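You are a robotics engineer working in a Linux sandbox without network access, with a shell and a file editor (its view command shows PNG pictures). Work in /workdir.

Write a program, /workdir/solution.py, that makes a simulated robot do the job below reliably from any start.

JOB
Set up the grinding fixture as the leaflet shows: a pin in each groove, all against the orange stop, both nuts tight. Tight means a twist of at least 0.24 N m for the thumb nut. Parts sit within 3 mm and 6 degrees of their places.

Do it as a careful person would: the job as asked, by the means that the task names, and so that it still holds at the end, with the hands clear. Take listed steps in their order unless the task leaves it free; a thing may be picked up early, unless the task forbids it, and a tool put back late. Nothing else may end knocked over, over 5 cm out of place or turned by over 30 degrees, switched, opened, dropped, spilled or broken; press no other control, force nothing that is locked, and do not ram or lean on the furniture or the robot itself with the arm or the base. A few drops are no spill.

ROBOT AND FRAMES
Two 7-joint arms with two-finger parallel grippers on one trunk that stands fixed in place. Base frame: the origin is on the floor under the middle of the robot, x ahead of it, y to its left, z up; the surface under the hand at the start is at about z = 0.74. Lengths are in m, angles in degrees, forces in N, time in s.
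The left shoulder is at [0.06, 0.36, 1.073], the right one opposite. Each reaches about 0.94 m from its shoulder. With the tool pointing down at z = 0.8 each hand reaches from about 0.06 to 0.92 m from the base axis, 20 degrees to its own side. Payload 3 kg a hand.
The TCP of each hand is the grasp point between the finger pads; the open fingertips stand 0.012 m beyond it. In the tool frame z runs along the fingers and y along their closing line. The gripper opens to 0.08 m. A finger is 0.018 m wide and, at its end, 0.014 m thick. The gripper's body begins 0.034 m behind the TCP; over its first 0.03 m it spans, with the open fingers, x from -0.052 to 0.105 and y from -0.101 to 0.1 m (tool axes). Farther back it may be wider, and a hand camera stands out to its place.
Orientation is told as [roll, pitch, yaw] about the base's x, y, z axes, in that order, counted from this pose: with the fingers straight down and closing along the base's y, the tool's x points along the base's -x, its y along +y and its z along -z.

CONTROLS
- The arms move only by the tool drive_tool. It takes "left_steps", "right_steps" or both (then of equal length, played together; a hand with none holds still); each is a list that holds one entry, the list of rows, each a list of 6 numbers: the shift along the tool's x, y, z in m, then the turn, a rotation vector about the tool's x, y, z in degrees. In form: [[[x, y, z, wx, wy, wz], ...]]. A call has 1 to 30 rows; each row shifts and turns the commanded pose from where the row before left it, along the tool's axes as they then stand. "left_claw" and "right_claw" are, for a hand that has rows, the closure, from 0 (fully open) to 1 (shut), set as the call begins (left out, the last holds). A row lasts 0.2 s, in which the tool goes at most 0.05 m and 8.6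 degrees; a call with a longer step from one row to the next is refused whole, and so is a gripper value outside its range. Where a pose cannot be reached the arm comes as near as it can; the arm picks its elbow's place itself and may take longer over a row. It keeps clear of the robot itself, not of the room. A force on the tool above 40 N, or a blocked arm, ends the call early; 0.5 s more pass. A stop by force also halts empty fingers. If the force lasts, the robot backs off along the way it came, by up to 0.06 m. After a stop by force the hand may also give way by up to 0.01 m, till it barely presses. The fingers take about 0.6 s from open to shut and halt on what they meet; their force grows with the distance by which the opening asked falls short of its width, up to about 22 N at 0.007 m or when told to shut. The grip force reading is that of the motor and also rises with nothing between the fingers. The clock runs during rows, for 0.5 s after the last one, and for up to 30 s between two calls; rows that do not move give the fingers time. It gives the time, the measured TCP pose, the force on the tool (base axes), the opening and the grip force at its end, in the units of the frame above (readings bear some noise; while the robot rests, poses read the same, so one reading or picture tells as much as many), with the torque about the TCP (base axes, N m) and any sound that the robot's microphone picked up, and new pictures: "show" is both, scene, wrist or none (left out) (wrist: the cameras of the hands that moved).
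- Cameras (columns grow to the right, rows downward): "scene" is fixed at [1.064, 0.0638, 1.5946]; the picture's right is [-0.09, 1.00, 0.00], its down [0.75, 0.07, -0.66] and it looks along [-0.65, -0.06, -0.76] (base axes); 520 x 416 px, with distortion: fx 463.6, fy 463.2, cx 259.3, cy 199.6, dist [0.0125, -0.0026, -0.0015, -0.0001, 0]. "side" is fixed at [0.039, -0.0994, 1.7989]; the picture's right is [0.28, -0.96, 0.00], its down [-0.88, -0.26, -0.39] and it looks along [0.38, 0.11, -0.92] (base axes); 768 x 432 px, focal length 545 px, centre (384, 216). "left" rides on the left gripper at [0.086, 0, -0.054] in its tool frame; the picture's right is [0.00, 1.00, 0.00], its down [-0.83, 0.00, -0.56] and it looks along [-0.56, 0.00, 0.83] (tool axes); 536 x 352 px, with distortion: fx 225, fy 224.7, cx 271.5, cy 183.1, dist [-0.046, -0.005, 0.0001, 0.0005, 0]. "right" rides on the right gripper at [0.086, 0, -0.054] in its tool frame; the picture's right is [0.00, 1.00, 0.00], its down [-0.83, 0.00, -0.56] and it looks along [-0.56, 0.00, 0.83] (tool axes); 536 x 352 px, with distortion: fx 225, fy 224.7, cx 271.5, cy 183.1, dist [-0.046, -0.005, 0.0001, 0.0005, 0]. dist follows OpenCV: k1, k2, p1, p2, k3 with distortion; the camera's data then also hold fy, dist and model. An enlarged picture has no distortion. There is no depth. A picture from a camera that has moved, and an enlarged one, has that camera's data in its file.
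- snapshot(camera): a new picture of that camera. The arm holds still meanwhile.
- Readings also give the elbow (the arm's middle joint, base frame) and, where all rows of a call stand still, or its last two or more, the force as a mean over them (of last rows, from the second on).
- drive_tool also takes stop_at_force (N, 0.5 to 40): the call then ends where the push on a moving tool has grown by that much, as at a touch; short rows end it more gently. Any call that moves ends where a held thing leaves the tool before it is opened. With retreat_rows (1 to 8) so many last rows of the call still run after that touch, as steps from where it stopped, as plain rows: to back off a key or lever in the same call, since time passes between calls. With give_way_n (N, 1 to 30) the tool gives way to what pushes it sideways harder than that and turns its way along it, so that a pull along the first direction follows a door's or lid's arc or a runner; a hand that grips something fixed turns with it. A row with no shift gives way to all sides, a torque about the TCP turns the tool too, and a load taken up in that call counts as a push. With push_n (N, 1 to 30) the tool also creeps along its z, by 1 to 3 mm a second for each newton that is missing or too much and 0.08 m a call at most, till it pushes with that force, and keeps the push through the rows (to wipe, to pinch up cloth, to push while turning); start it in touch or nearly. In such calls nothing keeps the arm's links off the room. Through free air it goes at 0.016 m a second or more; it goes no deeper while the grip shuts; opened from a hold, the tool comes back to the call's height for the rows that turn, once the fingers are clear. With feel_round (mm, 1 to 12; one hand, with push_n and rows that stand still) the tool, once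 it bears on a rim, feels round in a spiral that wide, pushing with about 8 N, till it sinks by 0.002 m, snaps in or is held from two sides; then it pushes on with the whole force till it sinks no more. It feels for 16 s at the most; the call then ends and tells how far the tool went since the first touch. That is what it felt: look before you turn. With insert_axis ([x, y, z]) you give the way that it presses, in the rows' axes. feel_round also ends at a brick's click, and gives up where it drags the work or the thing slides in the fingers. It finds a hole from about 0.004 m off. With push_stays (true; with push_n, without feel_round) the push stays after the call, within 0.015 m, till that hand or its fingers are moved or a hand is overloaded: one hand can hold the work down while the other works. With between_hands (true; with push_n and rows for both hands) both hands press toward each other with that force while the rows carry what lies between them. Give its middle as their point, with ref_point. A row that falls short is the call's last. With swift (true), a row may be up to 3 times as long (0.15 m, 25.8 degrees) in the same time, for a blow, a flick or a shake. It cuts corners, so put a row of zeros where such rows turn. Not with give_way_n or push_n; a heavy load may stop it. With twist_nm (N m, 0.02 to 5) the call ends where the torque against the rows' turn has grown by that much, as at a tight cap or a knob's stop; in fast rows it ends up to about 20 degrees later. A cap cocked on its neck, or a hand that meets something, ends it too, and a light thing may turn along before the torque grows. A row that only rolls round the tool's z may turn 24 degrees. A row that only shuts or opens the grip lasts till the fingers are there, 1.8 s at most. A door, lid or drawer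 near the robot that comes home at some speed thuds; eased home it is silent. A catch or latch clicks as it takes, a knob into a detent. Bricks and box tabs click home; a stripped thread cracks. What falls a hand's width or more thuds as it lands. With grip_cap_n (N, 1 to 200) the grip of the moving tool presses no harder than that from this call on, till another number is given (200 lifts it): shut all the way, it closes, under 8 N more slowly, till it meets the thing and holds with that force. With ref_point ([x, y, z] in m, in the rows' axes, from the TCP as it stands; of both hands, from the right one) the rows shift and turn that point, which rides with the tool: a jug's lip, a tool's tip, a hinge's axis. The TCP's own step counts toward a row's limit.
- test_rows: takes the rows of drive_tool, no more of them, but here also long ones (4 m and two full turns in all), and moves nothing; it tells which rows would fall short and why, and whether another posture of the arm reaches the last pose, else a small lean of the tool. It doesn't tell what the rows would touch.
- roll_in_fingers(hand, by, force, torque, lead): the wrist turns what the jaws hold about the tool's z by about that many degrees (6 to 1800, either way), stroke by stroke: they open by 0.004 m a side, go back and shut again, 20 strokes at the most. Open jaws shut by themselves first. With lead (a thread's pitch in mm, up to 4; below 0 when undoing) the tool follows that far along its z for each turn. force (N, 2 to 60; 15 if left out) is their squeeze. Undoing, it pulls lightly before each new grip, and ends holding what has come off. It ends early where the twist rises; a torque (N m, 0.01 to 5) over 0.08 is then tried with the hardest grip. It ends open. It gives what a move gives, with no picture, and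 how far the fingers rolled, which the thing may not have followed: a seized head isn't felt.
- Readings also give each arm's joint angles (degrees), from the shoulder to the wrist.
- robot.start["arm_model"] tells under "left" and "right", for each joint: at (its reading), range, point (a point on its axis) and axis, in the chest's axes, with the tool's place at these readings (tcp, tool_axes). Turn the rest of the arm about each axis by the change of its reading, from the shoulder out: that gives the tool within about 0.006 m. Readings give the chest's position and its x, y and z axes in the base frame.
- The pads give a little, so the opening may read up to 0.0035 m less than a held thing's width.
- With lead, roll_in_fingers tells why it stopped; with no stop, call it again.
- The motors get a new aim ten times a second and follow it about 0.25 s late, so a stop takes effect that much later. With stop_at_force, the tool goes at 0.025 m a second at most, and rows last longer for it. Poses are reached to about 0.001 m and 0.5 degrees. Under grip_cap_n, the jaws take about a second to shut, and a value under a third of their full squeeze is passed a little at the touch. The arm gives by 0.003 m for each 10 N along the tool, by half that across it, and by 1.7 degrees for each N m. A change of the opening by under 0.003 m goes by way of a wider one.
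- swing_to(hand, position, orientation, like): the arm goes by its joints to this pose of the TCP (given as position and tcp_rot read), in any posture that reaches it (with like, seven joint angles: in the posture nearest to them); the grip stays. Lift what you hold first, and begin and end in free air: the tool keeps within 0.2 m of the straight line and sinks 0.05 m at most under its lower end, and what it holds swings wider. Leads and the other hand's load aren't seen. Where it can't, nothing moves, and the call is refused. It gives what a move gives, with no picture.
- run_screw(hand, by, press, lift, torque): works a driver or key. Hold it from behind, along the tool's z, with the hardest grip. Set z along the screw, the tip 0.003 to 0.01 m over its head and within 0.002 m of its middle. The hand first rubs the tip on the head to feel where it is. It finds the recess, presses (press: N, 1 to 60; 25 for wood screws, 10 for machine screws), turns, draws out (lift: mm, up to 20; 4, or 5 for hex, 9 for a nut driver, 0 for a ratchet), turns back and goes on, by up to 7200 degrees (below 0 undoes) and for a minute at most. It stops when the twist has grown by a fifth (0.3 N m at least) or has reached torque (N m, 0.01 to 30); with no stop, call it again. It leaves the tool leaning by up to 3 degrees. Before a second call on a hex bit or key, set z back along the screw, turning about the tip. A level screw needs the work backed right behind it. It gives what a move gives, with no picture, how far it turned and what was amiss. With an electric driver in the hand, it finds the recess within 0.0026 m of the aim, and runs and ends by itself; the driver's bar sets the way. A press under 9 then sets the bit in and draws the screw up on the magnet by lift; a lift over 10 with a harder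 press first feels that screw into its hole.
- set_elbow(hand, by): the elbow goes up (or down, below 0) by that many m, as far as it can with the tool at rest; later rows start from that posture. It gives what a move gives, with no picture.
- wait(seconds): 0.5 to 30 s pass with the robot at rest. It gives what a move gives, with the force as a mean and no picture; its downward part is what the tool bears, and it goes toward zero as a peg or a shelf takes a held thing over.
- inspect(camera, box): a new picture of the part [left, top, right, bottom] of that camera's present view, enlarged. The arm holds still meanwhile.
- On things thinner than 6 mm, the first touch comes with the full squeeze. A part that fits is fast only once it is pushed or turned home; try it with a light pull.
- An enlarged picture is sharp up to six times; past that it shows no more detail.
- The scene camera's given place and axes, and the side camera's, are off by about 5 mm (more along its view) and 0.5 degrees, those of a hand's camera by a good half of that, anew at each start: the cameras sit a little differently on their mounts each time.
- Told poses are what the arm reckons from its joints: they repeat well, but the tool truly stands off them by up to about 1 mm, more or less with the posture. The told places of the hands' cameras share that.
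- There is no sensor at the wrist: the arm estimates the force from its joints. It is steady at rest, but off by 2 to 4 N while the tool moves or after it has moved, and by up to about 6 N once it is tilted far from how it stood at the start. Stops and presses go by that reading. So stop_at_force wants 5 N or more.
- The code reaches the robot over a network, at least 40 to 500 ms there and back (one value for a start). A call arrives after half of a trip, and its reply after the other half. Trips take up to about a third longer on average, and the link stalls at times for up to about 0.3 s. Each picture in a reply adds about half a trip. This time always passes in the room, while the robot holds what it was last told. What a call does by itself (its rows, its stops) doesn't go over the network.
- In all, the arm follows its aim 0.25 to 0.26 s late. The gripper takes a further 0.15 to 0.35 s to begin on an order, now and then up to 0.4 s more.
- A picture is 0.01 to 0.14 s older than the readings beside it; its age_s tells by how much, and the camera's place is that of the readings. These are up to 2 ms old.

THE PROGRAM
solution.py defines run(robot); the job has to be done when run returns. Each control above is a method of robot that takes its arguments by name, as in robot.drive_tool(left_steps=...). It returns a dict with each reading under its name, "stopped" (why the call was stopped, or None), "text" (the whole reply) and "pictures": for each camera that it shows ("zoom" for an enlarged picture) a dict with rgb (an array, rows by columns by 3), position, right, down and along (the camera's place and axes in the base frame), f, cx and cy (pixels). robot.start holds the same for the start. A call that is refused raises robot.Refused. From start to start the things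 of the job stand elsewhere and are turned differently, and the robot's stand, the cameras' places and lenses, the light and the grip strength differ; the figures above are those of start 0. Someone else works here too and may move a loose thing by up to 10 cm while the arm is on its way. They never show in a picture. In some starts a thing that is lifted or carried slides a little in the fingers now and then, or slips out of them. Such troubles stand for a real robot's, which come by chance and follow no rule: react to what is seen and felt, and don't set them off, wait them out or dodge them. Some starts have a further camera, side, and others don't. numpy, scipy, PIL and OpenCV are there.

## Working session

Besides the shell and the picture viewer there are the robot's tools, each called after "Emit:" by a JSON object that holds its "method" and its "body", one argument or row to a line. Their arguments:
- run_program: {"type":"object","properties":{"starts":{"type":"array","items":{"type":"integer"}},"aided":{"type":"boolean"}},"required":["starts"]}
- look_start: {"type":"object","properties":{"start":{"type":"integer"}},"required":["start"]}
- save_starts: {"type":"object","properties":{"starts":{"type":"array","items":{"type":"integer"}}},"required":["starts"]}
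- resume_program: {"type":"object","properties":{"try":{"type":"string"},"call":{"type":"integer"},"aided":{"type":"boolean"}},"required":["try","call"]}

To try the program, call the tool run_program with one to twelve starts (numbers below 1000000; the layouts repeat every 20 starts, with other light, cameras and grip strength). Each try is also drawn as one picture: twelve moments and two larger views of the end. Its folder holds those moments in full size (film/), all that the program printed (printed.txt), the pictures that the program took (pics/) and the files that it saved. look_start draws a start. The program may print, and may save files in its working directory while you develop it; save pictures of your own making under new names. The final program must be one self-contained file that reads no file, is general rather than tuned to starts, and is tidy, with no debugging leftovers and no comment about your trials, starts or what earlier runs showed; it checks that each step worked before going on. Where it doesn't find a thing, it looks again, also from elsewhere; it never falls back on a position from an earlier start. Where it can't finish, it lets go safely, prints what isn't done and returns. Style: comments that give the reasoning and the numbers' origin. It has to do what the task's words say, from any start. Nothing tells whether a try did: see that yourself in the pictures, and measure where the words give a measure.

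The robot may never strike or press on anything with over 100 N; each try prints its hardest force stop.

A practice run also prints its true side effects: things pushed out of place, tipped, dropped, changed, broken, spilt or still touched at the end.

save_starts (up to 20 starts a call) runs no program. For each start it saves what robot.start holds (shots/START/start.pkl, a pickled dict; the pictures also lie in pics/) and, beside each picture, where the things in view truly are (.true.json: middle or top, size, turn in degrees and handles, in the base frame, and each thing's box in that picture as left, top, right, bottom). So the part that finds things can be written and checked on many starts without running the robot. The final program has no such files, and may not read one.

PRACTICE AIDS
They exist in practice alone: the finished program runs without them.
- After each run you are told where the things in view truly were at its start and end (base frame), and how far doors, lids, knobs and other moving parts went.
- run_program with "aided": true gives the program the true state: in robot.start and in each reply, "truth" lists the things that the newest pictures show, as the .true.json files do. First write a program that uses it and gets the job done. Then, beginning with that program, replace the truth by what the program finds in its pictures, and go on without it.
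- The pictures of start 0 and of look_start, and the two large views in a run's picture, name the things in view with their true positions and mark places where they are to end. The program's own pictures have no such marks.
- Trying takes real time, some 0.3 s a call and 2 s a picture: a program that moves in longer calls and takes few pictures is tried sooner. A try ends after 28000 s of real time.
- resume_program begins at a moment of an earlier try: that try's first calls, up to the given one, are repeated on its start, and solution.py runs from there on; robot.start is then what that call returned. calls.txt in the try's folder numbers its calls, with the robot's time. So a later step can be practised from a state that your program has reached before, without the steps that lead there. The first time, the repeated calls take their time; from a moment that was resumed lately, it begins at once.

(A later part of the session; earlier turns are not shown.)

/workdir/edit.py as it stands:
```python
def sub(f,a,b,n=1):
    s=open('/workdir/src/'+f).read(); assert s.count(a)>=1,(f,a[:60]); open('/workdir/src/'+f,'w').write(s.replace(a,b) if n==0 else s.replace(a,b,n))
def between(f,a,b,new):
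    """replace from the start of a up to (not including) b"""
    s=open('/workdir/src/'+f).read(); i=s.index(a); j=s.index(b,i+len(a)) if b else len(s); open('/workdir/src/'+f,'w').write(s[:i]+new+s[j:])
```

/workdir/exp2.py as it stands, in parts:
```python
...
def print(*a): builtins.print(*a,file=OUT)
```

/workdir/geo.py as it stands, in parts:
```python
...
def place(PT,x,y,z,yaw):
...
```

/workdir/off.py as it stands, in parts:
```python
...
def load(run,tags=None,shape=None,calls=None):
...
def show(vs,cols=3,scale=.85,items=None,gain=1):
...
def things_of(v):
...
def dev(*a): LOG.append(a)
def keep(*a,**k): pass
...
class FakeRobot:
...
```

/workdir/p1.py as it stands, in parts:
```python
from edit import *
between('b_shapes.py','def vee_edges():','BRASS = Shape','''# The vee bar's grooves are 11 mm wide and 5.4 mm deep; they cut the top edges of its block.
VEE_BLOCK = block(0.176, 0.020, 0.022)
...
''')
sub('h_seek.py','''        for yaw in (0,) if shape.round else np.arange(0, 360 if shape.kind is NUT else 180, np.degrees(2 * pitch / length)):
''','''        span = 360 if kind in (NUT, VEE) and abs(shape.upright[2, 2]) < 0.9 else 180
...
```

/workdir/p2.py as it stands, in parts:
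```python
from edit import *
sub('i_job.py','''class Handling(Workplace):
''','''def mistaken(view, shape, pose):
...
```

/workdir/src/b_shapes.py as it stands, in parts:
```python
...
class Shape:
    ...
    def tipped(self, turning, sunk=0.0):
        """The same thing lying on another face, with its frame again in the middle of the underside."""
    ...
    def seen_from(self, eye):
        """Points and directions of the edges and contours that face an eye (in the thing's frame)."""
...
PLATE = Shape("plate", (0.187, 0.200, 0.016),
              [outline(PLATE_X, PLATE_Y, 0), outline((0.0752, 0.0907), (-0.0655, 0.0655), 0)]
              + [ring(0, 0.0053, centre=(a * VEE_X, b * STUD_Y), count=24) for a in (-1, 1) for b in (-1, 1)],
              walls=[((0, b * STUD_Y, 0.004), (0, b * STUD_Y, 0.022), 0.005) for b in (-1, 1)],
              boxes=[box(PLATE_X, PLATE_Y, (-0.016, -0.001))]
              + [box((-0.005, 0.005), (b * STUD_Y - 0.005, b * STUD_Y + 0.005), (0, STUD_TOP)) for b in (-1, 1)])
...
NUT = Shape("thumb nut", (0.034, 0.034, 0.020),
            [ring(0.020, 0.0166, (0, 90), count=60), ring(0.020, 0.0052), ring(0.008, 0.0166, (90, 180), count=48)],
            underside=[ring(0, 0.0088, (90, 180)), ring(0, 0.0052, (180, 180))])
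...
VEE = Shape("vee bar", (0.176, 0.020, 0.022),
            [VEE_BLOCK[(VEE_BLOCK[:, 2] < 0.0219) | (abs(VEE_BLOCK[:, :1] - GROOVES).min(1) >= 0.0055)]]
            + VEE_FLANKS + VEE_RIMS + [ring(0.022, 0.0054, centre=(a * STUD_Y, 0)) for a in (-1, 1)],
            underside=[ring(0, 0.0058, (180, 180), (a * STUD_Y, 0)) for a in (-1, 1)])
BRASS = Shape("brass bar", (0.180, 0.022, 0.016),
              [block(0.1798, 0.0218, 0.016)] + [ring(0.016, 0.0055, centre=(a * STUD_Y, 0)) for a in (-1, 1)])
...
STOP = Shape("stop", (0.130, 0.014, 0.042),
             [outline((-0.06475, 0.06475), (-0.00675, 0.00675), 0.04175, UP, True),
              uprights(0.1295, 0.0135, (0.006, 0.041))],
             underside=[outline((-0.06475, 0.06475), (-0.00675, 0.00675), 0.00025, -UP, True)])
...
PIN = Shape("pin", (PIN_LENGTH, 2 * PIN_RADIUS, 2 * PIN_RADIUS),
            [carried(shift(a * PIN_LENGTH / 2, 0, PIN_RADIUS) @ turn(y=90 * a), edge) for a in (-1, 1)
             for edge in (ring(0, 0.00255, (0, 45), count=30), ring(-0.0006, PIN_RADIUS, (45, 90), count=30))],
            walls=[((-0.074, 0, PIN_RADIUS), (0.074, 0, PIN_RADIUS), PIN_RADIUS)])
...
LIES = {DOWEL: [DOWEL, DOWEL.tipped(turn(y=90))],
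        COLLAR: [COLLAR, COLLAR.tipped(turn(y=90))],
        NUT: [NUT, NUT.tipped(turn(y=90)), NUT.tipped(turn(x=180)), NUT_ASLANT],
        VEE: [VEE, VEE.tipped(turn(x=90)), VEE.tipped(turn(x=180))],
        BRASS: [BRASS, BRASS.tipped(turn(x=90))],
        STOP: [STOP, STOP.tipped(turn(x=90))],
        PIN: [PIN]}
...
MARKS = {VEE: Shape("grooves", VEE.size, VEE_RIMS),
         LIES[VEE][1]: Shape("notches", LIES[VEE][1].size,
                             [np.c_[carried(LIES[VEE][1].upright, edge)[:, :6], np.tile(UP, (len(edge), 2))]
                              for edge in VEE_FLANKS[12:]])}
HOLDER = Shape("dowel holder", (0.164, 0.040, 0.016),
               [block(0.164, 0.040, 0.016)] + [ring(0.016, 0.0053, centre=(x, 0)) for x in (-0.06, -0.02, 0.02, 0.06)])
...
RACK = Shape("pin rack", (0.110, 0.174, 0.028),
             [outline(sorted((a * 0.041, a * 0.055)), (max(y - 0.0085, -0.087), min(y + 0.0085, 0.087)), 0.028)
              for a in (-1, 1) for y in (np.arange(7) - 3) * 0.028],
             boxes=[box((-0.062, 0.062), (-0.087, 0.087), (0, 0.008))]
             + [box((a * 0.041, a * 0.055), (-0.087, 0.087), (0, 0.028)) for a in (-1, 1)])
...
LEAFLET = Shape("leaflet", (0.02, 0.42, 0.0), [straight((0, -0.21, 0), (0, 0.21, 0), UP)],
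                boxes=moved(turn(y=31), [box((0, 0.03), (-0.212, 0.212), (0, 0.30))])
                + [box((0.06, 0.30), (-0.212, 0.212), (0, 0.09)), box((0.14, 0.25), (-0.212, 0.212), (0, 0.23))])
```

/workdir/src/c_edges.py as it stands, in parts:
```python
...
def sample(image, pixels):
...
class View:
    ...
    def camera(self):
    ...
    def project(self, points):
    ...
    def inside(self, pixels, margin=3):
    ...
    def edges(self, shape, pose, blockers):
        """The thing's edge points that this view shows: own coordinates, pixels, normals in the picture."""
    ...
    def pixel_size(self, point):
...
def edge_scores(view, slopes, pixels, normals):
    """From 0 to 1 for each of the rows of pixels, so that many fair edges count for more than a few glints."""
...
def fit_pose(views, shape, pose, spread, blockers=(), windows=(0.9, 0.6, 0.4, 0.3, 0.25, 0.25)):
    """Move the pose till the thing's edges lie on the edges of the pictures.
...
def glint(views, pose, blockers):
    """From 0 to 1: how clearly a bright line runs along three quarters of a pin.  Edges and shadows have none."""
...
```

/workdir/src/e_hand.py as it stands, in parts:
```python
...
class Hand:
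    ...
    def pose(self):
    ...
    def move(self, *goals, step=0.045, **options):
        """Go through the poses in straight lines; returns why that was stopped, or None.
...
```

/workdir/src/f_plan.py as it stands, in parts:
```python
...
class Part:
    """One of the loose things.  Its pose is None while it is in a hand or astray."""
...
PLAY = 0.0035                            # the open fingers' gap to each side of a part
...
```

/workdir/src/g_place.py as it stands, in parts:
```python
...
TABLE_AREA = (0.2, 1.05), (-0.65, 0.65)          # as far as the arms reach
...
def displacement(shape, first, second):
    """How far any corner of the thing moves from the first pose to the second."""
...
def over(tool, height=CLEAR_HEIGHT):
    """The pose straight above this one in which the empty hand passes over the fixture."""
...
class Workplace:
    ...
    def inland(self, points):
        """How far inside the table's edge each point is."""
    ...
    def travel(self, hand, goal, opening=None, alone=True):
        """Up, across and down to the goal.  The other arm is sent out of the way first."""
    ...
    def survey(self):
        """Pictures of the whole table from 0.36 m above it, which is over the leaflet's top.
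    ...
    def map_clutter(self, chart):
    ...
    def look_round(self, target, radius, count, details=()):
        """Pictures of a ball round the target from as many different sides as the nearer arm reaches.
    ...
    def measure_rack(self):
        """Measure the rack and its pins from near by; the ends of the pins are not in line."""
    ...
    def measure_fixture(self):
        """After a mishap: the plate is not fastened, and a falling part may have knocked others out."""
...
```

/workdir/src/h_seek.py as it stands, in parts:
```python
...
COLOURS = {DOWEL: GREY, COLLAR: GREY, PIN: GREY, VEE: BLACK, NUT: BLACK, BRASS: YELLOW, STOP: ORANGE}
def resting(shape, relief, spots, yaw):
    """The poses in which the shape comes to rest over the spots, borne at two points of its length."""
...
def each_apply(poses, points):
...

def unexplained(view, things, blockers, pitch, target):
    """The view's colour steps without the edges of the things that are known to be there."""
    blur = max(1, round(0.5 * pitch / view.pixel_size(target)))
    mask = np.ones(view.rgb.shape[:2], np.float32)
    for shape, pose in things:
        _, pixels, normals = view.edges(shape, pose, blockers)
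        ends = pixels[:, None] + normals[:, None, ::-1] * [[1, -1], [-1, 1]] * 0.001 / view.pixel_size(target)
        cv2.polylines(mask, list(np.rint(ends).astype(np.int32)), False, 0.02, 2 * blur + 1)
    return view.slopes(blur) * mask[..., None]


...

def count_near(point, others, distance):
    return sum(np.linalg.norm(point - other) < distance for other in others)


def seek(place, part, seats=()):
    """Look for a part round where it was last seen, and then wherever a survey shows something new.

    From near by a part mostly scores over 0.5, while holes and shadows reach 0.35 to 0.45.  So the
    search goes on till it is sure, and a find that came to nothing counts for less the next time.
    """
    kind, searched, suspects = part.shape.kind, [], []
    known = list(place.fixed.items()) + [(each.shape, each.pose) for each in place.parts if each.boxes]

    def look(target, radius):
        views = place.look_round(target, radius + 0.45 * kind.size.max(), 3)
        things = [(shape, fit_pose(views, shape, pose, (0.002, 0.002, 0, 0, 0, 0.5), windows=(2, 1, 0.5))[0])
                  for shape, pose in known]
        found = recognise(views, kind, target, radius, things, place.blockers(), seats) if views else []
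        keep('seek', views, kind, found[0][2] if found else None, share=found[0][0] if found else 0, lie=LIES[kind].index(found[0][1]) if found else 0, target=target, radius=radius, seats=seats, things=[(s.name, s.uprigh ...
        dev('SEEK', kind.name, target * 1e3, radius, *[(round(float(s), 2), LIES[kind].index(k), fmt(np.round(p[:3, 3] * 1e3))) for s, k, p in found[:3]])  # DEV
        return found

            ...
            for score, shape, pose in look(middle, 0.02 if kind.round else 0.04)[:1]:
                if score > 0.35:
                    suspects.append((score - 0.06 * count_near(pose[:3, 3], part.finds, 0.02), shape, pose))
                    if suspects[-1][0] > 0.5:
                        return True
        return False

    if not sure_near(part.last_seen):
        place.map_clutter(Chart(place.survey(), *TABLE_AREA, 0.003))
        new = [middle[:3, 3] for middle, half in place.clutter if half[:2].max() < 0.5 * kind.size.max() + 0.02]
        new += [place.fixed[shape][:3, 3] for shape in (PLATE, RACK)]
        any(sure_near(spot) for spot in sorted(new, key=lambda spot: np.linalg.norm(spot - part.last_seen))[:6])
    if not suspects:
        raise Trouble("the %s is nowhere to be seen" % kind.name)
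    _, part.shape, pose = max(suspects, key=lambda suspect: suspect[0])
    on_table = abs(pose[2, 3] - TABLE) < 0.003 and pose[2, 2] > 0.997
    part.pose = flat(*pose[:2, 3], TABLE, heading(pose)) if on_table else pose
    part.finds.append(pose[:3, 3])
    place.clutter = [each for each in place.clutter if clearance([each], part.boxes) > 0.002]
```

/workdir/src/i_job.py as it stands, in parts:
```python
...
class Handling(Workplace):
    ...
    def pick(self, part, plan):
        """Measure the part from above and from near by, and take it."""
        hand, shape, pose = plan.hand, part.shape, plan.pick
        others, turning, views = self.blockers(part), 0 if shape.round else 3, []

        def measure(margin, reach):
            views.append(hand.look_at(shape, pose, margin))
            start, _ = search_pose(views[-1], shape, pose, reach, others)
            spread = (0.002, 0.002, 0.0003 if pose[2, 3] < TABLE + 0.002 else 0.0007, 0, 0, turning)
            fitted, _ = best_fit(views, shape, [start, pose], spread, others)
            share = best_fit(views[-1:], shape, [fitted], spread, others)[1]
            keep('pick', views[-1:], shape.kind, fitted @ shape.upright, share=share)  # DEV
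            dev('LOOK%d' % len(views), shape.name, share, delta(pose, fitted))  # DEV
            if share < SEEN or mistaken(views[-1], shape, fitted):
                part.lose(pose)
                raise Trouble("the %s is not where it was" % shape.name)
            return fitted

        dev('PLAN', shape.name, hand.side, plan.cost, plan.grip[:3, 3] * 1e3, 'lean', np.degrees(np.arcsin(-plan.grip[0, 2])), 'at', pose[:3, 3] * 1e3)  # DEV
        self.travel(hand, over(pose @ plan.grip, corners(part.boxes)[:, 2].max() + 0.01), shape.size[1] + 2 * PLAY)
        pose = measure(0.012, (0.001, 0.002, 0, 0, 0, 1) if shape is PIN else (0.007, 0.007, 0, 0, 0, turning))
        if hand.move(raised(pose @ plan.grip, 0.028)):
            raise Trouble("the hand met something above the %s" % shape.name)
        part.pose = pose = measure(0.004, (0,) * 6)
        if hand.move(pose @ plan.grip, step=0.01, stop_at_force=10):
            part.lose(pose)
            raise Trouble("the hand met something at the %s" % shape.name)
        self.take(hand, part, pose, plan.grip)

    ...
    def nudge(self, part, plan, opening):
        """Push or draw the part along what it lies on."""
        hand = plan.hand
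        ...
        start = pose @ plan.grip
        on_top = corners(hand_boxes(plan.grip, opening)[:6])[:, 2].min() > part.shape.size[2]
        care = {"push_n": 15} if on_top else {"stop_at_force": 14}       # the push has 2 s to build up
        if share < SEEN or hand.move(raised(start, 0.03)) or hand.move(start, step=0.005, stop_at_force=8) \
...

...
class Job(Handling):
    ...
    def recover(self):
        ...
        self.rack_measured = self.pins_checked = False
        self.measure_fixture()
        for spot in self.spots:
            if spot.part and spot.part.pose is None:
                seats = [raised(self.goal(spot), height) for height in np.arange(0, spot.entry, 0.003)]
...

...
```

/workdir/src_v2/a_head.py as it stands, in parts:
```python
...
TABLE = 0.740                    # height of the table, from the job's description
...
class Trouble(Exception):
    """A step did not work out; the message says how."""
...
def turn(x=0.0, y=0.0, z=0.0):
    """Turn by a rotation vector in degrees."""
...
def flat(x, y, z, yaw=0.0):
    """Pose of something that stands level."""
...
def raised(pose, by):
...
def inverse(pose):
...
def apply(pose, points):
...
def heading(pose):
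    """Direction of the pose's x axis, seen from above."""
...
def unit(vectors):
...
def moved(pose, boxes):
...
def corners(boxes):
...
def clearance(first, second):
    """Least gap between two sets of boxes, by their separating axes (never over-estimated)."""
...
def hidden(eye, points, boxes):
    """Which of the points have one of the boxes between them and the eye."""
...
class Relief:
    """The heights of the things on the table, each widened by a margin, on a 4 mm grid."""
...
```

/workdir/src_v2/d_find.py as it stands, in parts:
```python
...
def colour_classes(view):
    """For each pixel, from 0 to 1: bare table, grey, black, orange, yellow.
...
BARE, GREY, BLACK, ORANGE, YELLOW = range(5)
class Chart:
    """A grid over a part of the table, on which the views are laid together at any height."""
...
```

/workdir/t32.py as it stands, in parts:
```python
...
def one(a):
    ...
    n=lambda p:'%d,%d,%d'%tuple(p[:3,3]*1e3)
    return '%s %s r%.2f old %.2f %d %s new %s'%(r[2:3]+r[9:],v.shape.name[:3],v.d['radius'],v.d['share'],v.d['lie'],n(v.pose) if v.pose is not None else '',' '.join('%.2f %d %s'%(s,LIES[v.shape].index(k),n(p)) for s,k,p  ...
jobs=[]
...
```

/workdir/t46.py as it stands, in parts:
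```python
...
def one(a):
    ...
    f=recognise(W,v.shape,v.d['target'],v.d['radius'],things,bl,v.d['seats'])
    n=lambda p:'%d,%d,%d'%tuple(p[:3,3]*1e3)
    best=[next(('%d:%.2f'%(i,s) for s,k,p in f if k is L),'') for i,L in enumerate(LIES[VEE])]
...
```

```bash
cd /workdir && cat > t43.py <<'E'
from off import *
V=load('027_start113',['nudge'],['vee bar'])
show(V,3,.7,items=lambda v:[(VEE,v.pose)],gain=1.2)
print([(np.round(v.pose[:2,3]*1e3),round(heading(v.pose),1)) for v in V])
E
timeout 500 python3 t43.py; for f in runs/02[2-7]*/dev.txt; do awk '/TIGHTEN/{n++} n>=3 && /^TURN 60/{c[n]++} END{if(n>=4) printf "%d%d ", c[3], c[4]}' $f; done
```

```text
[(array([ 745., -167.]), np.float64(89.4)), (array([ 745., -213.]), np.float64(89.1)), (array([ 745., -234.]), np.float64(88.9))]
11 21 11 11 11 11 11 11 11 11 11 11 11 11 11 11 11 11 11 11 11 11 11 12 11 11 11 11 11 11 14 
```

View /workdir/view/a.png

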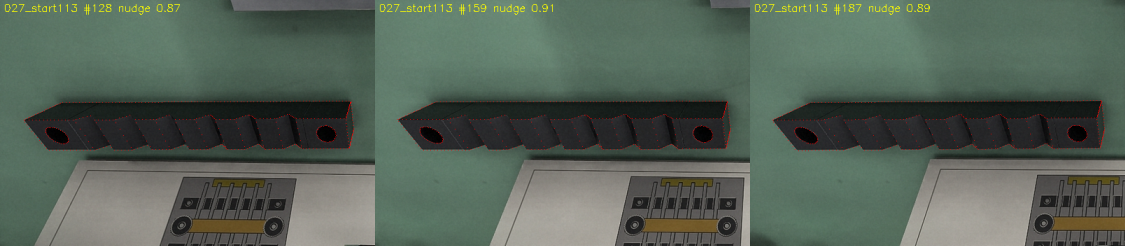

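```bash
cd /workdir && sed -n 1,40p src/d_find.py && sed -n '/def table_and_clutter/,$p' src/d_find.py; grep -h CLUTTER runs/027*/dev.txt | cut -c1-260 | head -8
```

```text
# ---------------------------------------------------------------------------------------------
# Finding things by their colour and outline, on maps seen from above
# ---------------------------------------------------------------------------------------------

def ramp(value, low, high):
    return np.clip((value - low) / (high - low), 0, 1)


def colour_classes(view):
    """For each pixel, from 0 to 1: bare table, grey, black, orange, yellow.

    Colours are ratios of the channels, taken against the green of the table in the same picture,
    so that neither the light nor the camera's cast matters and shadows stay table.
    """
    if view.classes is None:
        red, green, blue = np.log(cv2.GaussianBlur(view.rgb, (0, 0), 0.7) + 5).transpose(2, 0, 1)
        tints = np.stack([green - (red + blue) / 2, red - blue, (red + green + blue) / 3], -1)
        mat = (tints[..., 0] > 0.12) & (abs(tints[..., 1]) < 0.45)
        table = np.median(tints[mat], 0) if mat.mean() > 0.01 else np.array([0.18, 0.0, 4.7])
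        greener, warmer, lighter = (tints - table).transpose(2, 0, 1)
        coloured = ramp(warmer, 0.3, 0.7)
        grey = ramp(-greener / table[0], 0.25, 0.7) * (1 - coloured)
        yellow = coloured * ramp(greener, -0.12, -0.02)
        view.classes = np.stack([1 - grey - coloured, grey, grey * ramp(-lighter, 0.15, 0.45),
                                 coloured - yellow, yellow], -1).astype(np.float32)
    return view.classes


BARE, GREY, BLACK, ORANGE, YELLOW = range(5)


class Chart:
    """A grid over a part of the table, on which the views are laid together at any height."""

    def __init__(self, views, x, y, cell=0.0015):
        self.views, self.cell = views, cell
        self.xy = np.stack(np.meshgrid(np.arange(*x, cell), np.arange(*y, cell), indexing="ij"), -1)

    def table_and_clutter(self, known):
        """The table's outline, and boxes round whatever else stands on it besides the known boxes.

        Where any view sees bare table through a point, nothing is there; that bounds the heights.
        """
        _, barest, seen = self.layers(0.0)
        blob = np.ones((3, 3), np.uint8)
        bare = cv2.morphologyEx((barest > 0.7).astype(np.uint8), cv2.MORPH_OPEN, blob, iterations=3)
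        _, labels, stats, _ = cv2.connectedComponentsWithStats(bare)
        hull = cv2.convexHull(cv2.findNonZero((labels == 1 + stats[1:, cv2.CC_STAT_AREA].argmax()).astype(np.uint8)))
        inner = cv2.erode(cv2.fillConvexPoly(np.zeros_like(bare), hull, 1), blob, iterations=3) > 0
        taken = inner & seen & (barest < 0.5) & ~self.within(known, 0.008)
        count, labels = cv2.connectedComponents(cv2.morphologyEx(taken.astype(np.uint8), cv2.MORPH_OPEN, blob))
        levels = np.arange(0.02, 0.11, 0.02)
        solid = np.cumprod([self.layers(level)[1] < 0.5 for level in levels], 0)
        clutter = []
        for cells in (labels == label for label in range(1, count)):
            height = 0.02 + 0.02 * sum(level[cells].mean() > 0.15 for level in solid)
            (x, y), (length, width), yaw = cv2.minAreaRect(self.xy[cells].astype(np.float32))
            clutter.append((flat(x, y, TABLE + height / 2, yaw), np.array([length, width, height]) / 2 + 0.002))
        return self.xy[hull[:, 0, 1], hull[:, 0, 0]].astype(np.float32), clutter


def rectangle(x, y):
    return lambda u, v: (u >= x[0]) & (u <= x[1]) & (v >= y[0]) & (v <= y[1])


def frame(x, y, near, far):
    """The band from near to far outside a rectangle."""
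    def test(u, v):
        outside = np.maximum(np.maximum(x[0] - u, u - x[1]), np.maximum(y[0] - v, v - y[1]))
        return (outside >= near) & (outside <= far)
    return test


def annulus(near, far):
    return lambda u, v: (np.hypot(u, v) >= near) & (np.hypot(u, v) <= far)


class Look:
    """How a thing looks from above: zones that should each show one colour class at its top's height."""

    def __init__(self, size, height, zones, yaws=(0,)):
        self.size, self.height, self.zones, self.yaws = size, height, zones, yaws
        self.radius = np.hypot(*size) / 2 + 0.025


def oblong_look(length, width, height, colour):
    x, y = (-length / 2, length / 2), (-width / 2, width / 2)
    return Look((length, width), height, [(colour, rectangle(x, y)), (BARE, frame(x, y, 0.003, 0.009))],
                range(0, 180, 4))


def round_look(shape, bore, rim, colour):
    radius = shape.size[0] / 2
    return Look(shape.size[:2], shape.size[2],
                [(colour, annulus(bore, rim)), (BARE, annulus(radius + 0.003, radius + 0.008))])


LOOKS = {
    PLATE: Look((0.204, 0.200), 0.016, [(GREY, rectangle(PLATE_X, PLATE_Y)), (YELLOW, rectangle(LABEL_X, LABEL_Y)),
                                        (BARE, frame(PLATE_X, PLATE_Y, 0.004, 0.012))], range(0, 360, 4)),
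    LEAFLET: Look((0.05, 0.42), 0.0, [(GREY, rectangle((0, 0.012), (-0.21, 0.21))),
                                      (BARE, lambda u, v: frame((0, 1), (-0.21, 0.21), 0.002, 0.012)(u, v) & (u < 0)),
                                      (BARE, lambda u, v: (abs(abs(v) - 0.225) < 0.01) & (abs(u - 0.006) < 0.006))],
                  range(-40, 41, 1)),
    RACK: Look((0.110, 0.174), 0.028, [(GREY, rectangle((-0.055, 0.055), (-0.087, 0.087))),
                                       (BARE, frame((-0.055, 0.055), (-0.087, 0.087), 0.003, 0.012))], range(0, 180, 3)),
    HOLDER: oblong_look(*HOLDER.size, GREY),
    VEE: oblong_look(*VEE.size, BLACK),
    BRASS: oblong_look(*BRASS.size, YELLOW),
    STOP: oblong_look(*STOP.size, ORANGE),
    NUT: round_look(NUT, 0.006, 0.016, BLACK),
    COLLAR: round_look(COLLAR, 0.006, 0.010, GREY),
    DOWEL: round_look(DOWEL, 0.0, 0.0035, GREY),
}
CLUTTER [ 0.38 -0.58] [1.01 0.63] [([96, 45], [11, 15, 12]), ([95, -44], [2, 2, 12]), ([98, -44], [7, 5, 12]), ([98, -36], [2, 5, 12])]
CLUTTER [ 0.38 -0.58] [1.01 0.63] [([95, 45], [11, 15, 12]), ([98, -45], [3, 5, 12]), ([99, -41], [2, 4, 12]), ([98, -36], [3, 3, 12])]
CLUTTER [ 0.38 -0.63] [1.02 0.58] [([96, 40], [12, 15, 12]), ([97, -49], [6, 8, 12]), ([98, -42], [3, 5, 12])]
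CLUTTER [ 0.48 -0.63] [1.02 0.58] [([100, 43], [6, 2, 12])]
CLUTTER [ 0.48 -0.63] [1.02 0.58] [([54, -39], [1, 2, 4]), ([100, 44], [5, 1, 12])]
CLUTTER [ 0.33 -0.58] [1.02 0.63] [([93, 45], [17, 16, 12]), ([95, -44], [6, 14, 12]), ([96, -37], [3, 10, 12])]
CLUTTER [ 0.48 -0.65] [1.01 0.53] []
CLUTTER [ 0.48 -0.65] [1.05 0.53] [([102, 35], [15, 6, 12]), ([104, -53], [5, 3, 12])]
```

```bash
cd /workdir && sed -n 41,82p src/d_find.py | head -5; sed -n '/^class Chart/,/def table_and/p' src/d_find.py | sed -n 7,200p; grep -n "def layers" -B1 -A50 src/d_find.py | head -70
```

```text
    def layers(self, height):
        """The colour classes at this height as a mean over the views, and how bare the barest view is.

        A thing's top is the same in all views while its sides differ, so tops stand out in the mean.
        """

    def layers(self, height):
        """The colour classes at this height as a mean over the views, and how bare the barest view is.

        A thing's top is the same in all views while its sides differ, so tops stand out in the mean.
        """
        points = np.dstack([self.xy, np.full(self.xy.shape[:2], TABLE + height)])
        total, weights = np.zeros(points.shape[:2] + (5,), np.float32), np.zeros(points.shape[:2], np.float32)
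        barest = np.zeros_like(weights)
        for view in self.views:
            local = apply(inverse(view.camera), points)
            pixels = view.project(points)
            # The fingers begin 13 degrees below the camera's axis.
            shown = view.inside(pixels) & (local[..., 2] > 0.02) & (local[..., 1] < 0.23 * local[..., 2])
            classes = sample(colour_classes(view), pixels)
            weight = (shown * (np.linalg.norm(local, axis=2) / 0.3) ** -8).astype(np.float32)
            total += classes * weight[..., None]
            weights += weight
            barest = np.maximum(barest, classes[..., BARE] * shown)
        return total / (weights[..., None] + 1e-12), barest, weights > 0

    def stencil(self, test, radius, yaw):
        """A filter that averages over the points (x, y of the turned thing) that pass the test."""
        span = np.arange(-int(radius / self.cell) - 1, int(radius / self.cell) + 2) * self.cell
        x, y = np.meshgrid(span, span, indexing="ij")
        cos, sin = np.cos(np.radians(yaw)), np.sin(np.radians(yaw))
        mask = test(x * cos + y * sin, y * cos - x * sin).astype(np.float32)
        return mask / mask.sum()

    def within(self, boxes, margin=0.0):
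        """The cells under the boxes."""
        mask = np.zeros(self.xy.shape[:2], np.uint8)
        for middle, half in boxes:
            hull = (corners([(middle, half + margin)])[:, :2] - self.xy[0, 0]) / self.cell
            cv2.fillConvexPoly(mask, cv2.convexHull(np.rint(hull[:, ::-1]).astype(np.int32)), 1)
        return mask > 0

    def find(self, look, count, known=(), least=0.3):
        """Up to count (score, x, y, yaw) that match a look, best first, clear of the known boxes."""
        classes, barest, _ = self.layers(look.height)
        classes[self.within(known, 0.002), GREY:] = 0
        classes[..., BARE] = (classes[..., BARE] + barest) / 2
        best, yaws = np.zeros(barest.shape), np.zeros(barest.shape)
        for yaw in look.yaws:
            score = np.prod([cv2.filter2D(np.ascontiguousarray(classes[..., kind]), -1,
                                          self.stencil(test, look.radius, yaw), borderType=cv2.BORDER_CONSTANT)
                             for kind, test in look.zones], 0)
            yaws[score > best] = yaw
            best = np.maximum(best, score)
        found = []
        while len(found) < count and best.max() > least:
            cell = np.unravel_index(best.argmax(), best.shape)
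            found.append((best[cell], *self.xy[cell], yaws[cell]))
            span = np.array(look.size) / 2 + 0.006
            best[self.within(moved(flat(*self.xy[cell], 0, yaws[cell]), [(np.eye(4), np.r_[span, 0])]))] = 0
        return found

    def table_and_clutter(self, known):
40-
41:    def layers(self, height):
42-        """The colour classes at this height as a mean over the views, and how bare the barest view is.
43-
44-        A thing's top is the same in all views while its sides differ, so tops stand out in the mean.
45-        """
46-        points = np.dstack([self.xy, np.full(self.xy.shape[:2], TABLE + height)])
47-        total, weights = np.zeros(points.shape[:2] + (5,), np.float32), np.zeros(points.shape[:2], np.float32)
48-        barest = np.zeros_like(weights)
49-        for view in self.views:
50-            local = apply(inverse(view.camera), points)
51-            pixels = view.project(points)
52-            # The fingers begin 13 degrees below the camera's axis.
53-            shown = view.inside(pixels) & (local[..., 2] > 0.02) & (local[..., 1] < 0.23 * local[..., 2])
54-            classes = sample(colour_classes(view), pixels)
55-            weight = (shown * (np.linalg.norm(local, axis=2) / 0.3) ** -8).astype(np.float32)
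56-            total += classes * weight[..., None]
57-            weights += weight
58-            barest = np.maximum(barest, classes[..., BARE] * shown)
59-        return total / (weights[..., None] + 1e-12), barest, weights > 0
60-
61-    def stencil(self, test, radius, yaw):
62-        """A filter that averages over the points (x, y of the turned thing) that pass the test."""
63-        span = np.arange(-int(radius / self.cell) - 1, int(radius / self.cell) + 2) * self.cell
64-        x, y = np.meshgrid(span, span, indexing="ij")
65-        cos, sin = np.cos(np.radians(yaw)), np.sin(np.radians(yaw))
66-        mask = test(x * cos + y * sin, y * cos - x * sin).astype(np.float32)
67-        return mask / mask.sum()
68-
69-    def within(self, boxes, margin=0.0):
70-        """The cells under the boxes."""
71-        mask = np.zeros(self.xy.shape[:2], np.uint8)
72-        for middle, half in boxes:
73-            hull = (corners([(middle, half + margin)])[:, :2] - self.xy[0, 0]) / self.cell
74-            cv2.fillConvexPoly(mask, cv2.convexHull(np.rint(hull[:, ::-1]).astype(np.int32)), 1)
75-        return mask > 0
76-
77-    def find(self, look, count, known=(), least=0.3):
78-        """Up to count (score, x, y, yaw) that match a look, best first, clear of the known boxes."""
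79-        classes, barest, _ = self.layers(look.height)
80-        classes[self.within(known, 0.002), GREY:] = 0
81-        classes[..., BARE] = (classes[..., BARE] + barest) / 2
82-        best, yaws = np.zeros(barest.shape), np.zeros(barest.shape)
83-        for yaw in look.yaws:
84-            score = np.prod([cv2.filter2D(np.ascontiguousarray(classes[..., kind]), -1,
85-                                          self.stencil(test, look.radius, yaw), borderType=cv2.BORDER_CONSTANT)
86-                             for kind, test in look.zones], 0)
87-            yaws[score > best] = yaw
88-            best = np.maximum(best, score)
89-        found = []
90-        while len(found) < count and best.max() > least:
91-            cell = np.unravel_index(best.argmax(), best.shape)
```

```bash
cd /workdir && cat > p3.py <<'E'
from edit import *
between('h_seek.py','def unexplained(','def count_near(','''def uncovered(view, boxes, margin):
    """For each pixel: 0 where one of the boxes may show, else 1."""
    mask = np.ones(view.rgb.shape[:2], np.float32)
    for middle, half in boxes:
        pixels = np.clip(view.project(corners([(middle, half + margin)])), -1e4, 1e4)
        cv2.fillConvexPoly(mask, cv2.convexHull(np.rint(pixels).astype(np.int32)), 0)
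    return mask


def sightings(place, views):
    """The spots at which a survey shows something that is neither table nor a known thing."""
    xy = Chart(views, *TABLE_AREA, 0.002).xy
    points, total, count = np.dstack([xy, np.full(xy.shape[:2], TABLE + 0.005)]), 0, 0.5
    for view in views:
        pixels = view.project(points)
        shown = sample(uncovered(view, place.known(), 0.006), pixels) * view.inside(pixels)
        total, count = total + shown * (1 - sample(colour_classes(view), pixels)[..., BARE]), count + shown
    strange = (cv2.blur(total / count, (3, 3)) > 0.35) & (place.inland(points) > 0.01)
    _, _, stats, middles = cv2.connectedComponentsWithStats(strange.astype(np.uint8))
    return [points[int(row), int(column)] for (column, row), area in zip(middles[1:], stats[1:, cv2.CC_STAT_AREA]) if area > 8]


class Search:
    """Pictures of the place round a target, and the things that are known to be there."""

    def __init__(self, place, views, target):
        self.place, self.views, self.target, self.blockers = place, views, target, place.blockers()
        known = list(place.fixed.items()) + [(part.shape, part.pose) for part in place.parts if part.boxes]
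        self.things = [(shape, fit_pose(views, shape, pose, (0.002, 0.002, 0, 0, 0, 0.5), windows=(2, 1, 0.5))[0])
                       for shape, pose in known]
        self.boxes = [each for shape, pose in self.things for each in moved(pose, shape.boxes)]
        self.strange = [uncovered(view, self.boxes, 0.004) * (1 - colour_classes(view)[..., BARE]) for view in views]

    def unexplained(self, view, pitch):
        """The view's colour steps without the edges of the known things."""
        size = view.pixel_size(self.target)
        blur = max(1, round(0.5 * pitch / size))
        mask = np.ones(view.rgb.shape[:2], np.float32)
        for shape, pose in self.things:
            _, pixels, normals = view.edges(shape, pose, self.blockers)
            ends = pixels[:, None] + normals[:, None, ::-1] * [[1, -1], [-1, 1]] * 0.001 / size
            cv2.polylines(mask, list(np.rint(ends).astype(np.int32)), False, 0.02, 2 * blur + 1)
        return view.slopes(blur) * mask[..., None]

    def known_edges(self, view):
        """The points on the known things' edges that face the camera, and how well each of them shows."""
        slopes = view.slopes(max(1, round(0.0005 / view.pixel_size(self.target))))
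        points, scores = [np.zeros((0, 3))], [np.zeros(0)]
        for shape, pose in self.things:
            own, pixels, normals = view.edges(shape, pose, self.blockers)
            if len(own):
                points.append(apply(pose, own))
                scores.append(edge_scores(view, slopes, pixels[None], normals)[0])
        return np.vstack(points), np.concatenate(scores)

    def along(self, images, shape, poses):
        """For each of the poses, the mean of the views' images along the part's core."""
        core = np.outer(np.linspace(-0.4, 0.4, 6), (shape.size[0], 0, 0)) + (0, 0, 0.7 * shape.size[2])
        points = each_apply(poses, core)
        return np.mean([sample(image, view.project(points)).mean(1) for view, image in zip(self.views, images)], 0)

    def candidates(self, kind, radius):
        """(shape, pose) for the best resting poses near the target, by colour and edges in all views."""
        pitch, relief = 0.002 if kind.round else 0.003, Relief(self.boxes, 0)
        spots = np.stack(np.meshgrid(*[np.arange(-radius, radius, pitch)] * 2), -1).reshape(-1, 2)
        spots = spots[(np.linalg.norm(spots, axis=1) < radius) & (self.place.inland(spots + self.target[:2]) > 0)]
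        slopes = [self.unexplained(view, pitch) for view in self.views]
        tinted = [np.ascontiguousarray(colour_classes(view)[..., COLOURS[kind]]) for view in self.views]
        found = []
        for shape in LIES[kind] if len(spots) else ():
            span = 360 if kind in (NUT, VEE) and abs(shape.upright[2, 2]) < 0.9 else 180
            for yaw in (0,) if shape.round else np.arange(0, span, np.degrees(2 * pitch / shape.size[0])):
                poses = resting(shape, relief, spots + self.target[:2], yaw)
                colour = self.along(tinted, shape, poses)
                poses, colour = poses[colour > 0.4], colour[colour > 0.4]
                if len(poses) == 0:
                    continue
                scores, typical = [], flat(*self.target, yaw)
                for view, steps in zip(self.views, slopes):
                    own, directions = shape.seen_from(apply(inverse(typical), view.camera[:3, 3]))
                    own, directions = (each[::1 + len(each) // 80] for each in (own, directions))
                    along = unit(view.project(apply(typical, own + 1e-4 * directions)) - view.project(apply(typical, own)))
                    pixels = view.project(each_apply(poses, own))
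                    scores.append(edge_scores(view, steps, pixels, along[:, ::-1] * (-1, 1)).mean(1))
                scores = np.mean(scores, 0) * np.sqrt(colour) + 0.15 * self.along(self.strange, shape, poses)
                found += [(scores[k], shape, poses[k]) for k in np.argsort(-scores)[:300 if shape.round else 10]]
        best = []
        for _, shape, pose in sorted(found, key=lambda each: -each[0]):
            rivals = [other for other_shape, other in best if other_shape is shape]
            if len(rivals) < 6 and all(displacement(shape, pose, other) > 0.008 for other in rivals):
                best.append((shape, pose))
        return best

    def recognise(self, kind, radius, seats):
        """(score, shape, pose) of what looks most like the part near the target, best first.

        seats are poses in which the part is in its place or partly so.  An edge that shows speaks for a
        pose, and one that is missing against it; so does an edge of another thing that the part would hide.
        It speaks for a pose, too, if bare table should show there and does not.
        """
        views, blockers = self.views, self.blockers
        slopes, behind = [self.unexplained(view, 0.001) for view in views], [self.known_edges(view) for view in views]
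        loose = self.candidates(kind, radius)
        seated = [(kind, seat) for seat in seats if np.linalg.norm(seat[:2, 3] - self.target[:2]) < radius]
        found = []
        for number, (shape, pose) in enumerate(loose + seated):
            roll = 0 if shape.walls and not shape.round else 5
            pose, _ = fit_pose(views, shape, pose, (0.003, 0.003, 0.002, roll, 3, 0 if shape.round else 4), blockers,
                               windows=(3, 2, 1.5, 1, 0.7, 0.5, 0.5))
            core = [(middle, half - 0.4 * half.min()) for middle, half in moved(pose, shape.boxes)]
            if number < len(loose) and kind.round and clearance([(core[0][0], np.zeros(3))], blockers) < 0:
                continue                 # it is a piece of something else, such as a stud
            seen = [view.edges(shape, pose, blockers)[1:] for view in views]
            count = 30 + sum(len(pixels) for pixels, _ in seen)
            total = sum(edge_scores(view, steps, pixels[None], normals).sum()
                        for view, steps, (pixels, normals) in zip(views, slopes, seen) if len(pixels))
            total -= sum((scores - 0.3)[hidden(view.camera[:3, 3], points, core)].sum()
                         for view, (points, scores) in zip(views, behind))
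            score = total / count + 0.2 * self.along(self.strange, shape, pose[None])[0]
            if kind is PIN:
                score += 0.25 * glint(views, pose, blockers) - 0.12
            if shape in MARKS:
                score += 0.3 * (fit_pose(views, MARKS[shape], pose, (0.001, 0.001, 0, 0, 0, 0), blockers)[1] - 0.4)
            found.append(((score - 0.3 - 0.2 * self.along(self.strange, shape, pose[None])[0] * PAR) * count, score, shape, pose))
        return [each[1:] for each in sorted(found, key=lambda each: -each[0])]


PAR = 0


''')
between('h_seek.py','    known = list(place.fixed.items()) + [(each.shape',"        dev('SEEK'",'''
    def look(target, radius):
        views = place.look_round(target, radius + 0.45 * kind.size.max(), 3)
        found = Search(place, views, target).recognise(kind, radius, seats) if views else []
        things = list(place.fixed.items()) + [(part.shape, part.pose) for part in place.parts if part.boxes]  # DEV
        keep('seek', views, kind, found[0][2] if found else None, share=found[0][0] if found else 0, lie=LIES[kind].index(found[0][1]) if found else 0, target=target, radius=radius, seats=seats, things=[(s.name, s.upright, p) for s, p in things])  # DEV
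''')
between('h_seek.py','        place.map_clutter(Chart(place.survey()','        any(sure_near','''        views = place.survey()
        place.map_clutter(Chart(views, *TABLE_AREA, 0.003))
        new = sightings(place, views) + [place.fixed[shape][:3, 3] for shape in (PLATE, RACK)]
        dev('NEW', np.array(new)[:, :2].ravel() * 1e3)  # DEV
''')
sub('b_shapes.py','''        VEE: [VEE, VEE.tipped(turn(x=90)), VEE.tipped(turn(x=180))],
        BRASS: [BRASS, BRASS.tipped(turn(x=90))],
        STOP: [STOP, STOP.tipped(turn(x=90))],''','''        VEE: [VEE, VEE.tipped(turn(x=90)), VEE.tipped(turn(x=180)), VEE.tipped(turn(y=90))],
        BRASS: [BRASS, BRASS.tipped(turn(x=90)), BRASS.tipped(turn(y=90))],
        STOP: [STOP, STOP.tipped(turn(x=90)), STOP.tipped(turn(y=90))],''')
sub('i_job.py','''        if hand.move(raised(pose @ plan.grip, 0.028)):
            raise Trouble("the hand met something above the %s" % shape.name)
        part.pose = pose = measure(0.004, (0,) * 6)
''','''        if hand.move(over(pose @ plan.grip, top), raised(pose @ plan.grip, 0.028)):
            raise Trouble("the hand met something above the %s" % shape.name)
        if shape.size[2] < 0.1:          # the top of a bar on its end is too near to be measured from here
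            pose = measure(0.004, (0,) * 6)
        part.pose = pose
''')
sub('i_job.py','''        self.travel(hand, over(pose @ plan.grip, corners(part.boxes)[:, 2].max() + 0.01), shape.size[1] + 2 * PLAY)
''','''        top = corners(part.boxes)[:, 2].max() + 0.01
        self.travel(hand, over(pose @ plan.grip, top), shape.size[1] + 2 * PLAY)
''')
sub('i_job.py','''{"stop_at_force": 14}       # the push has 2 s to build up''','''{"stop_at_force": 25}       # the push has 2 s to build up''')
sub('i_job.py','''        self.measure_fixture()
        for spot''','''        self.measure_fixture()
        self.measure_rack()
        for spot''')
E
python3 p3.py
cat >> off.py <<'E'
def place_of(v):
    pl=Workplace(FakeRobot()); pl.table=np.array([[-1,0,.25],[1,0,-1.02],[0,1,-.62],[0,-1,-.62]])
    for s,p in things_of(v):
        if s in (PLATE,RACK,HOLDER,LEAFLET): pl.fixed[s]=p
        else: pl.parts.append(Part(s,p))
    return pl
E
cat > t48.py <<'E'
from off import *
import off,sys,time
from multiprocessing import Pool
def one(a):
    r,W=a; W=load(r,['seek'],calls=[W]); v=W[0]; t=time.time()
    f=Search(place_of(v),W,v.d['target']).recognise(v.shape,v.d['radius'],v.d['seats'])
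    n=lambda p:'%d,%d,%d'%tuple(p[:3,3]*1e3)
    if not f: return r+' none'
    same=v.pose is not None and LIES[v.shape].index(f[0][1])==v.d['lie'] and np.linalg.norm(f[0][2][:3,3]-v.pose[:3,3])<.004
    if same and len(sys.argv)>2 and sys.argv[2]=='q': return '%s%.2f>%.2f;'%(v.shape.name[0],v.d['share'],f[0][0])
    return '\n%s#%d %s r%.2f old %.2f %d %s new %s %.0fs\n'%(r[1:3]+r[9:],a[1],v.shape.name[:3],v.d['radius'],v.d['share'],v.d['lie'],n(v.pose) if v.pose is not None else '',' | '.join('%.2f %d %s'%(s,LIES[v.shape].index(k),n(p)) for s,k,p in f[:2]),time.time()-t)
jobs=[]
for r in sys.argv[1].split(','):
    m=int(r.split(':')[1]) if ':' in r else 6; r=r.split(':')[0]
    D=[d for d in pickle.load(open(glob.glob(f'runs/{r}*/views.pkl')[0],'rb')) if d['tag']=='seek']
    for c in sorted({d['call'] for d in D})[:m]: jobs.append((r,c))
del D
with Pool(2) as p: print(''.join(p.map(one,jobs,1)).replace('\n\n','\n'))
E
timeout 570 python3 t48.py 027_start117:1,027_start111:3,027_start113:10,027_start101,027_start105
```

```text
27117#128 dow r0.12 old 0.34 1 585,245,756 new 0.59 1 562,342,740 | 0.50 1 561,341,740 2s
27111#140 vee r0.12 old 0.75 1 797,-334,739 new 0.95 1 797,-334,739 | 0.68 1 797,-334,739 11s
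27111#147 vee r0.04 old 0.76 1 796,-334,740 new 0.96 1 796,-334,740 | 0.63 1 796,-334,739 5s
27111#193 vee r0.12 old 0.04 2 815,-300,762 new 0.78 3 755,-228,740 | 0.74 3 755,-228,740 9s
27113#148 vee r0.12 old 0.87 0 744,-213,739 new 1.06 0 744,-213,739 | 1.06 0 744,-213,739 10s
27113#156 vee r0.04 old 0.87 0 744,-213,740 new 1.06 0 744,-213,740 | 0.84 0 745,-213,740 4s
27113#177 vee r0.12 old 0.87 0 744,-234,740 new 1.06 0 744,-234,740 | 0.92 0 744,-234,741 10s
27113#184 vee r0.04 old 0.86 0 744,-234,740 new 1.05 0 744,-234,740 | 1.02 0 744,-234,739 4s
27113#205 vee r0.12 old 0.88 0 745,-267,738 new 1.07 0 745,-267,738 | 0.99 0 744,-268,739 10s
27113#212 vee r0.04 old 0.88 0 745,-267,740 new 1.06 0 745,-267,740 | 0.85 0 745,-267,740 4s
27113#426 col r0.12 old 0.81 0 429,-248,739 new 0.95 0 429,-248,739 | 0.59 0 431,-242,739 2s
27113#433 col r0.02 old 0.74 0 429,-248,741 new 0.87 0 429,-248,741 | 0.50 1 435,-248,738 1s
27113#471 col r0.12 old 0.78 0 421,-243,740 new 0.93 0 421,-243,740 | 0.65 0 420,-250,741 2s
27113#478 col r0.02 old 0.75 0 421,-244,740 new 0.88 0 421,-244,740 | 0.52 1 421,-249,739 1s
27101#365 col r0.12 old 0.81 0 717,-152,740 new 0.98 0 717,-152,740 | 0.63 0 717,-146,740 2s
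27101#373 col r0.02 old 0.75 0 718,-151,741 new 0.90 0 718,-151,741 | 0.58 1 721,-156,738 1s
27105#67 dow r0.12 old 0.69 0 531,-165,739 new 0.85 0 531,-165,739 | 0.37 0 611,-105,752 2s
27105#74 dow r0.02 old 0.64 0 530,-165,740 new 0.80 0 530,-165,740 1s
27105#158 vee r0.12 old 0.82 0 777,-400,738 new 1.02 0 777,-400,738 | 0.84 0 779,-401,738 10s
27105#167 vee r0.04 old 0.88 0 777,-400,739 new 1.07 0 777,-400,739 | 0.85 0 775,-389,740 4s
```

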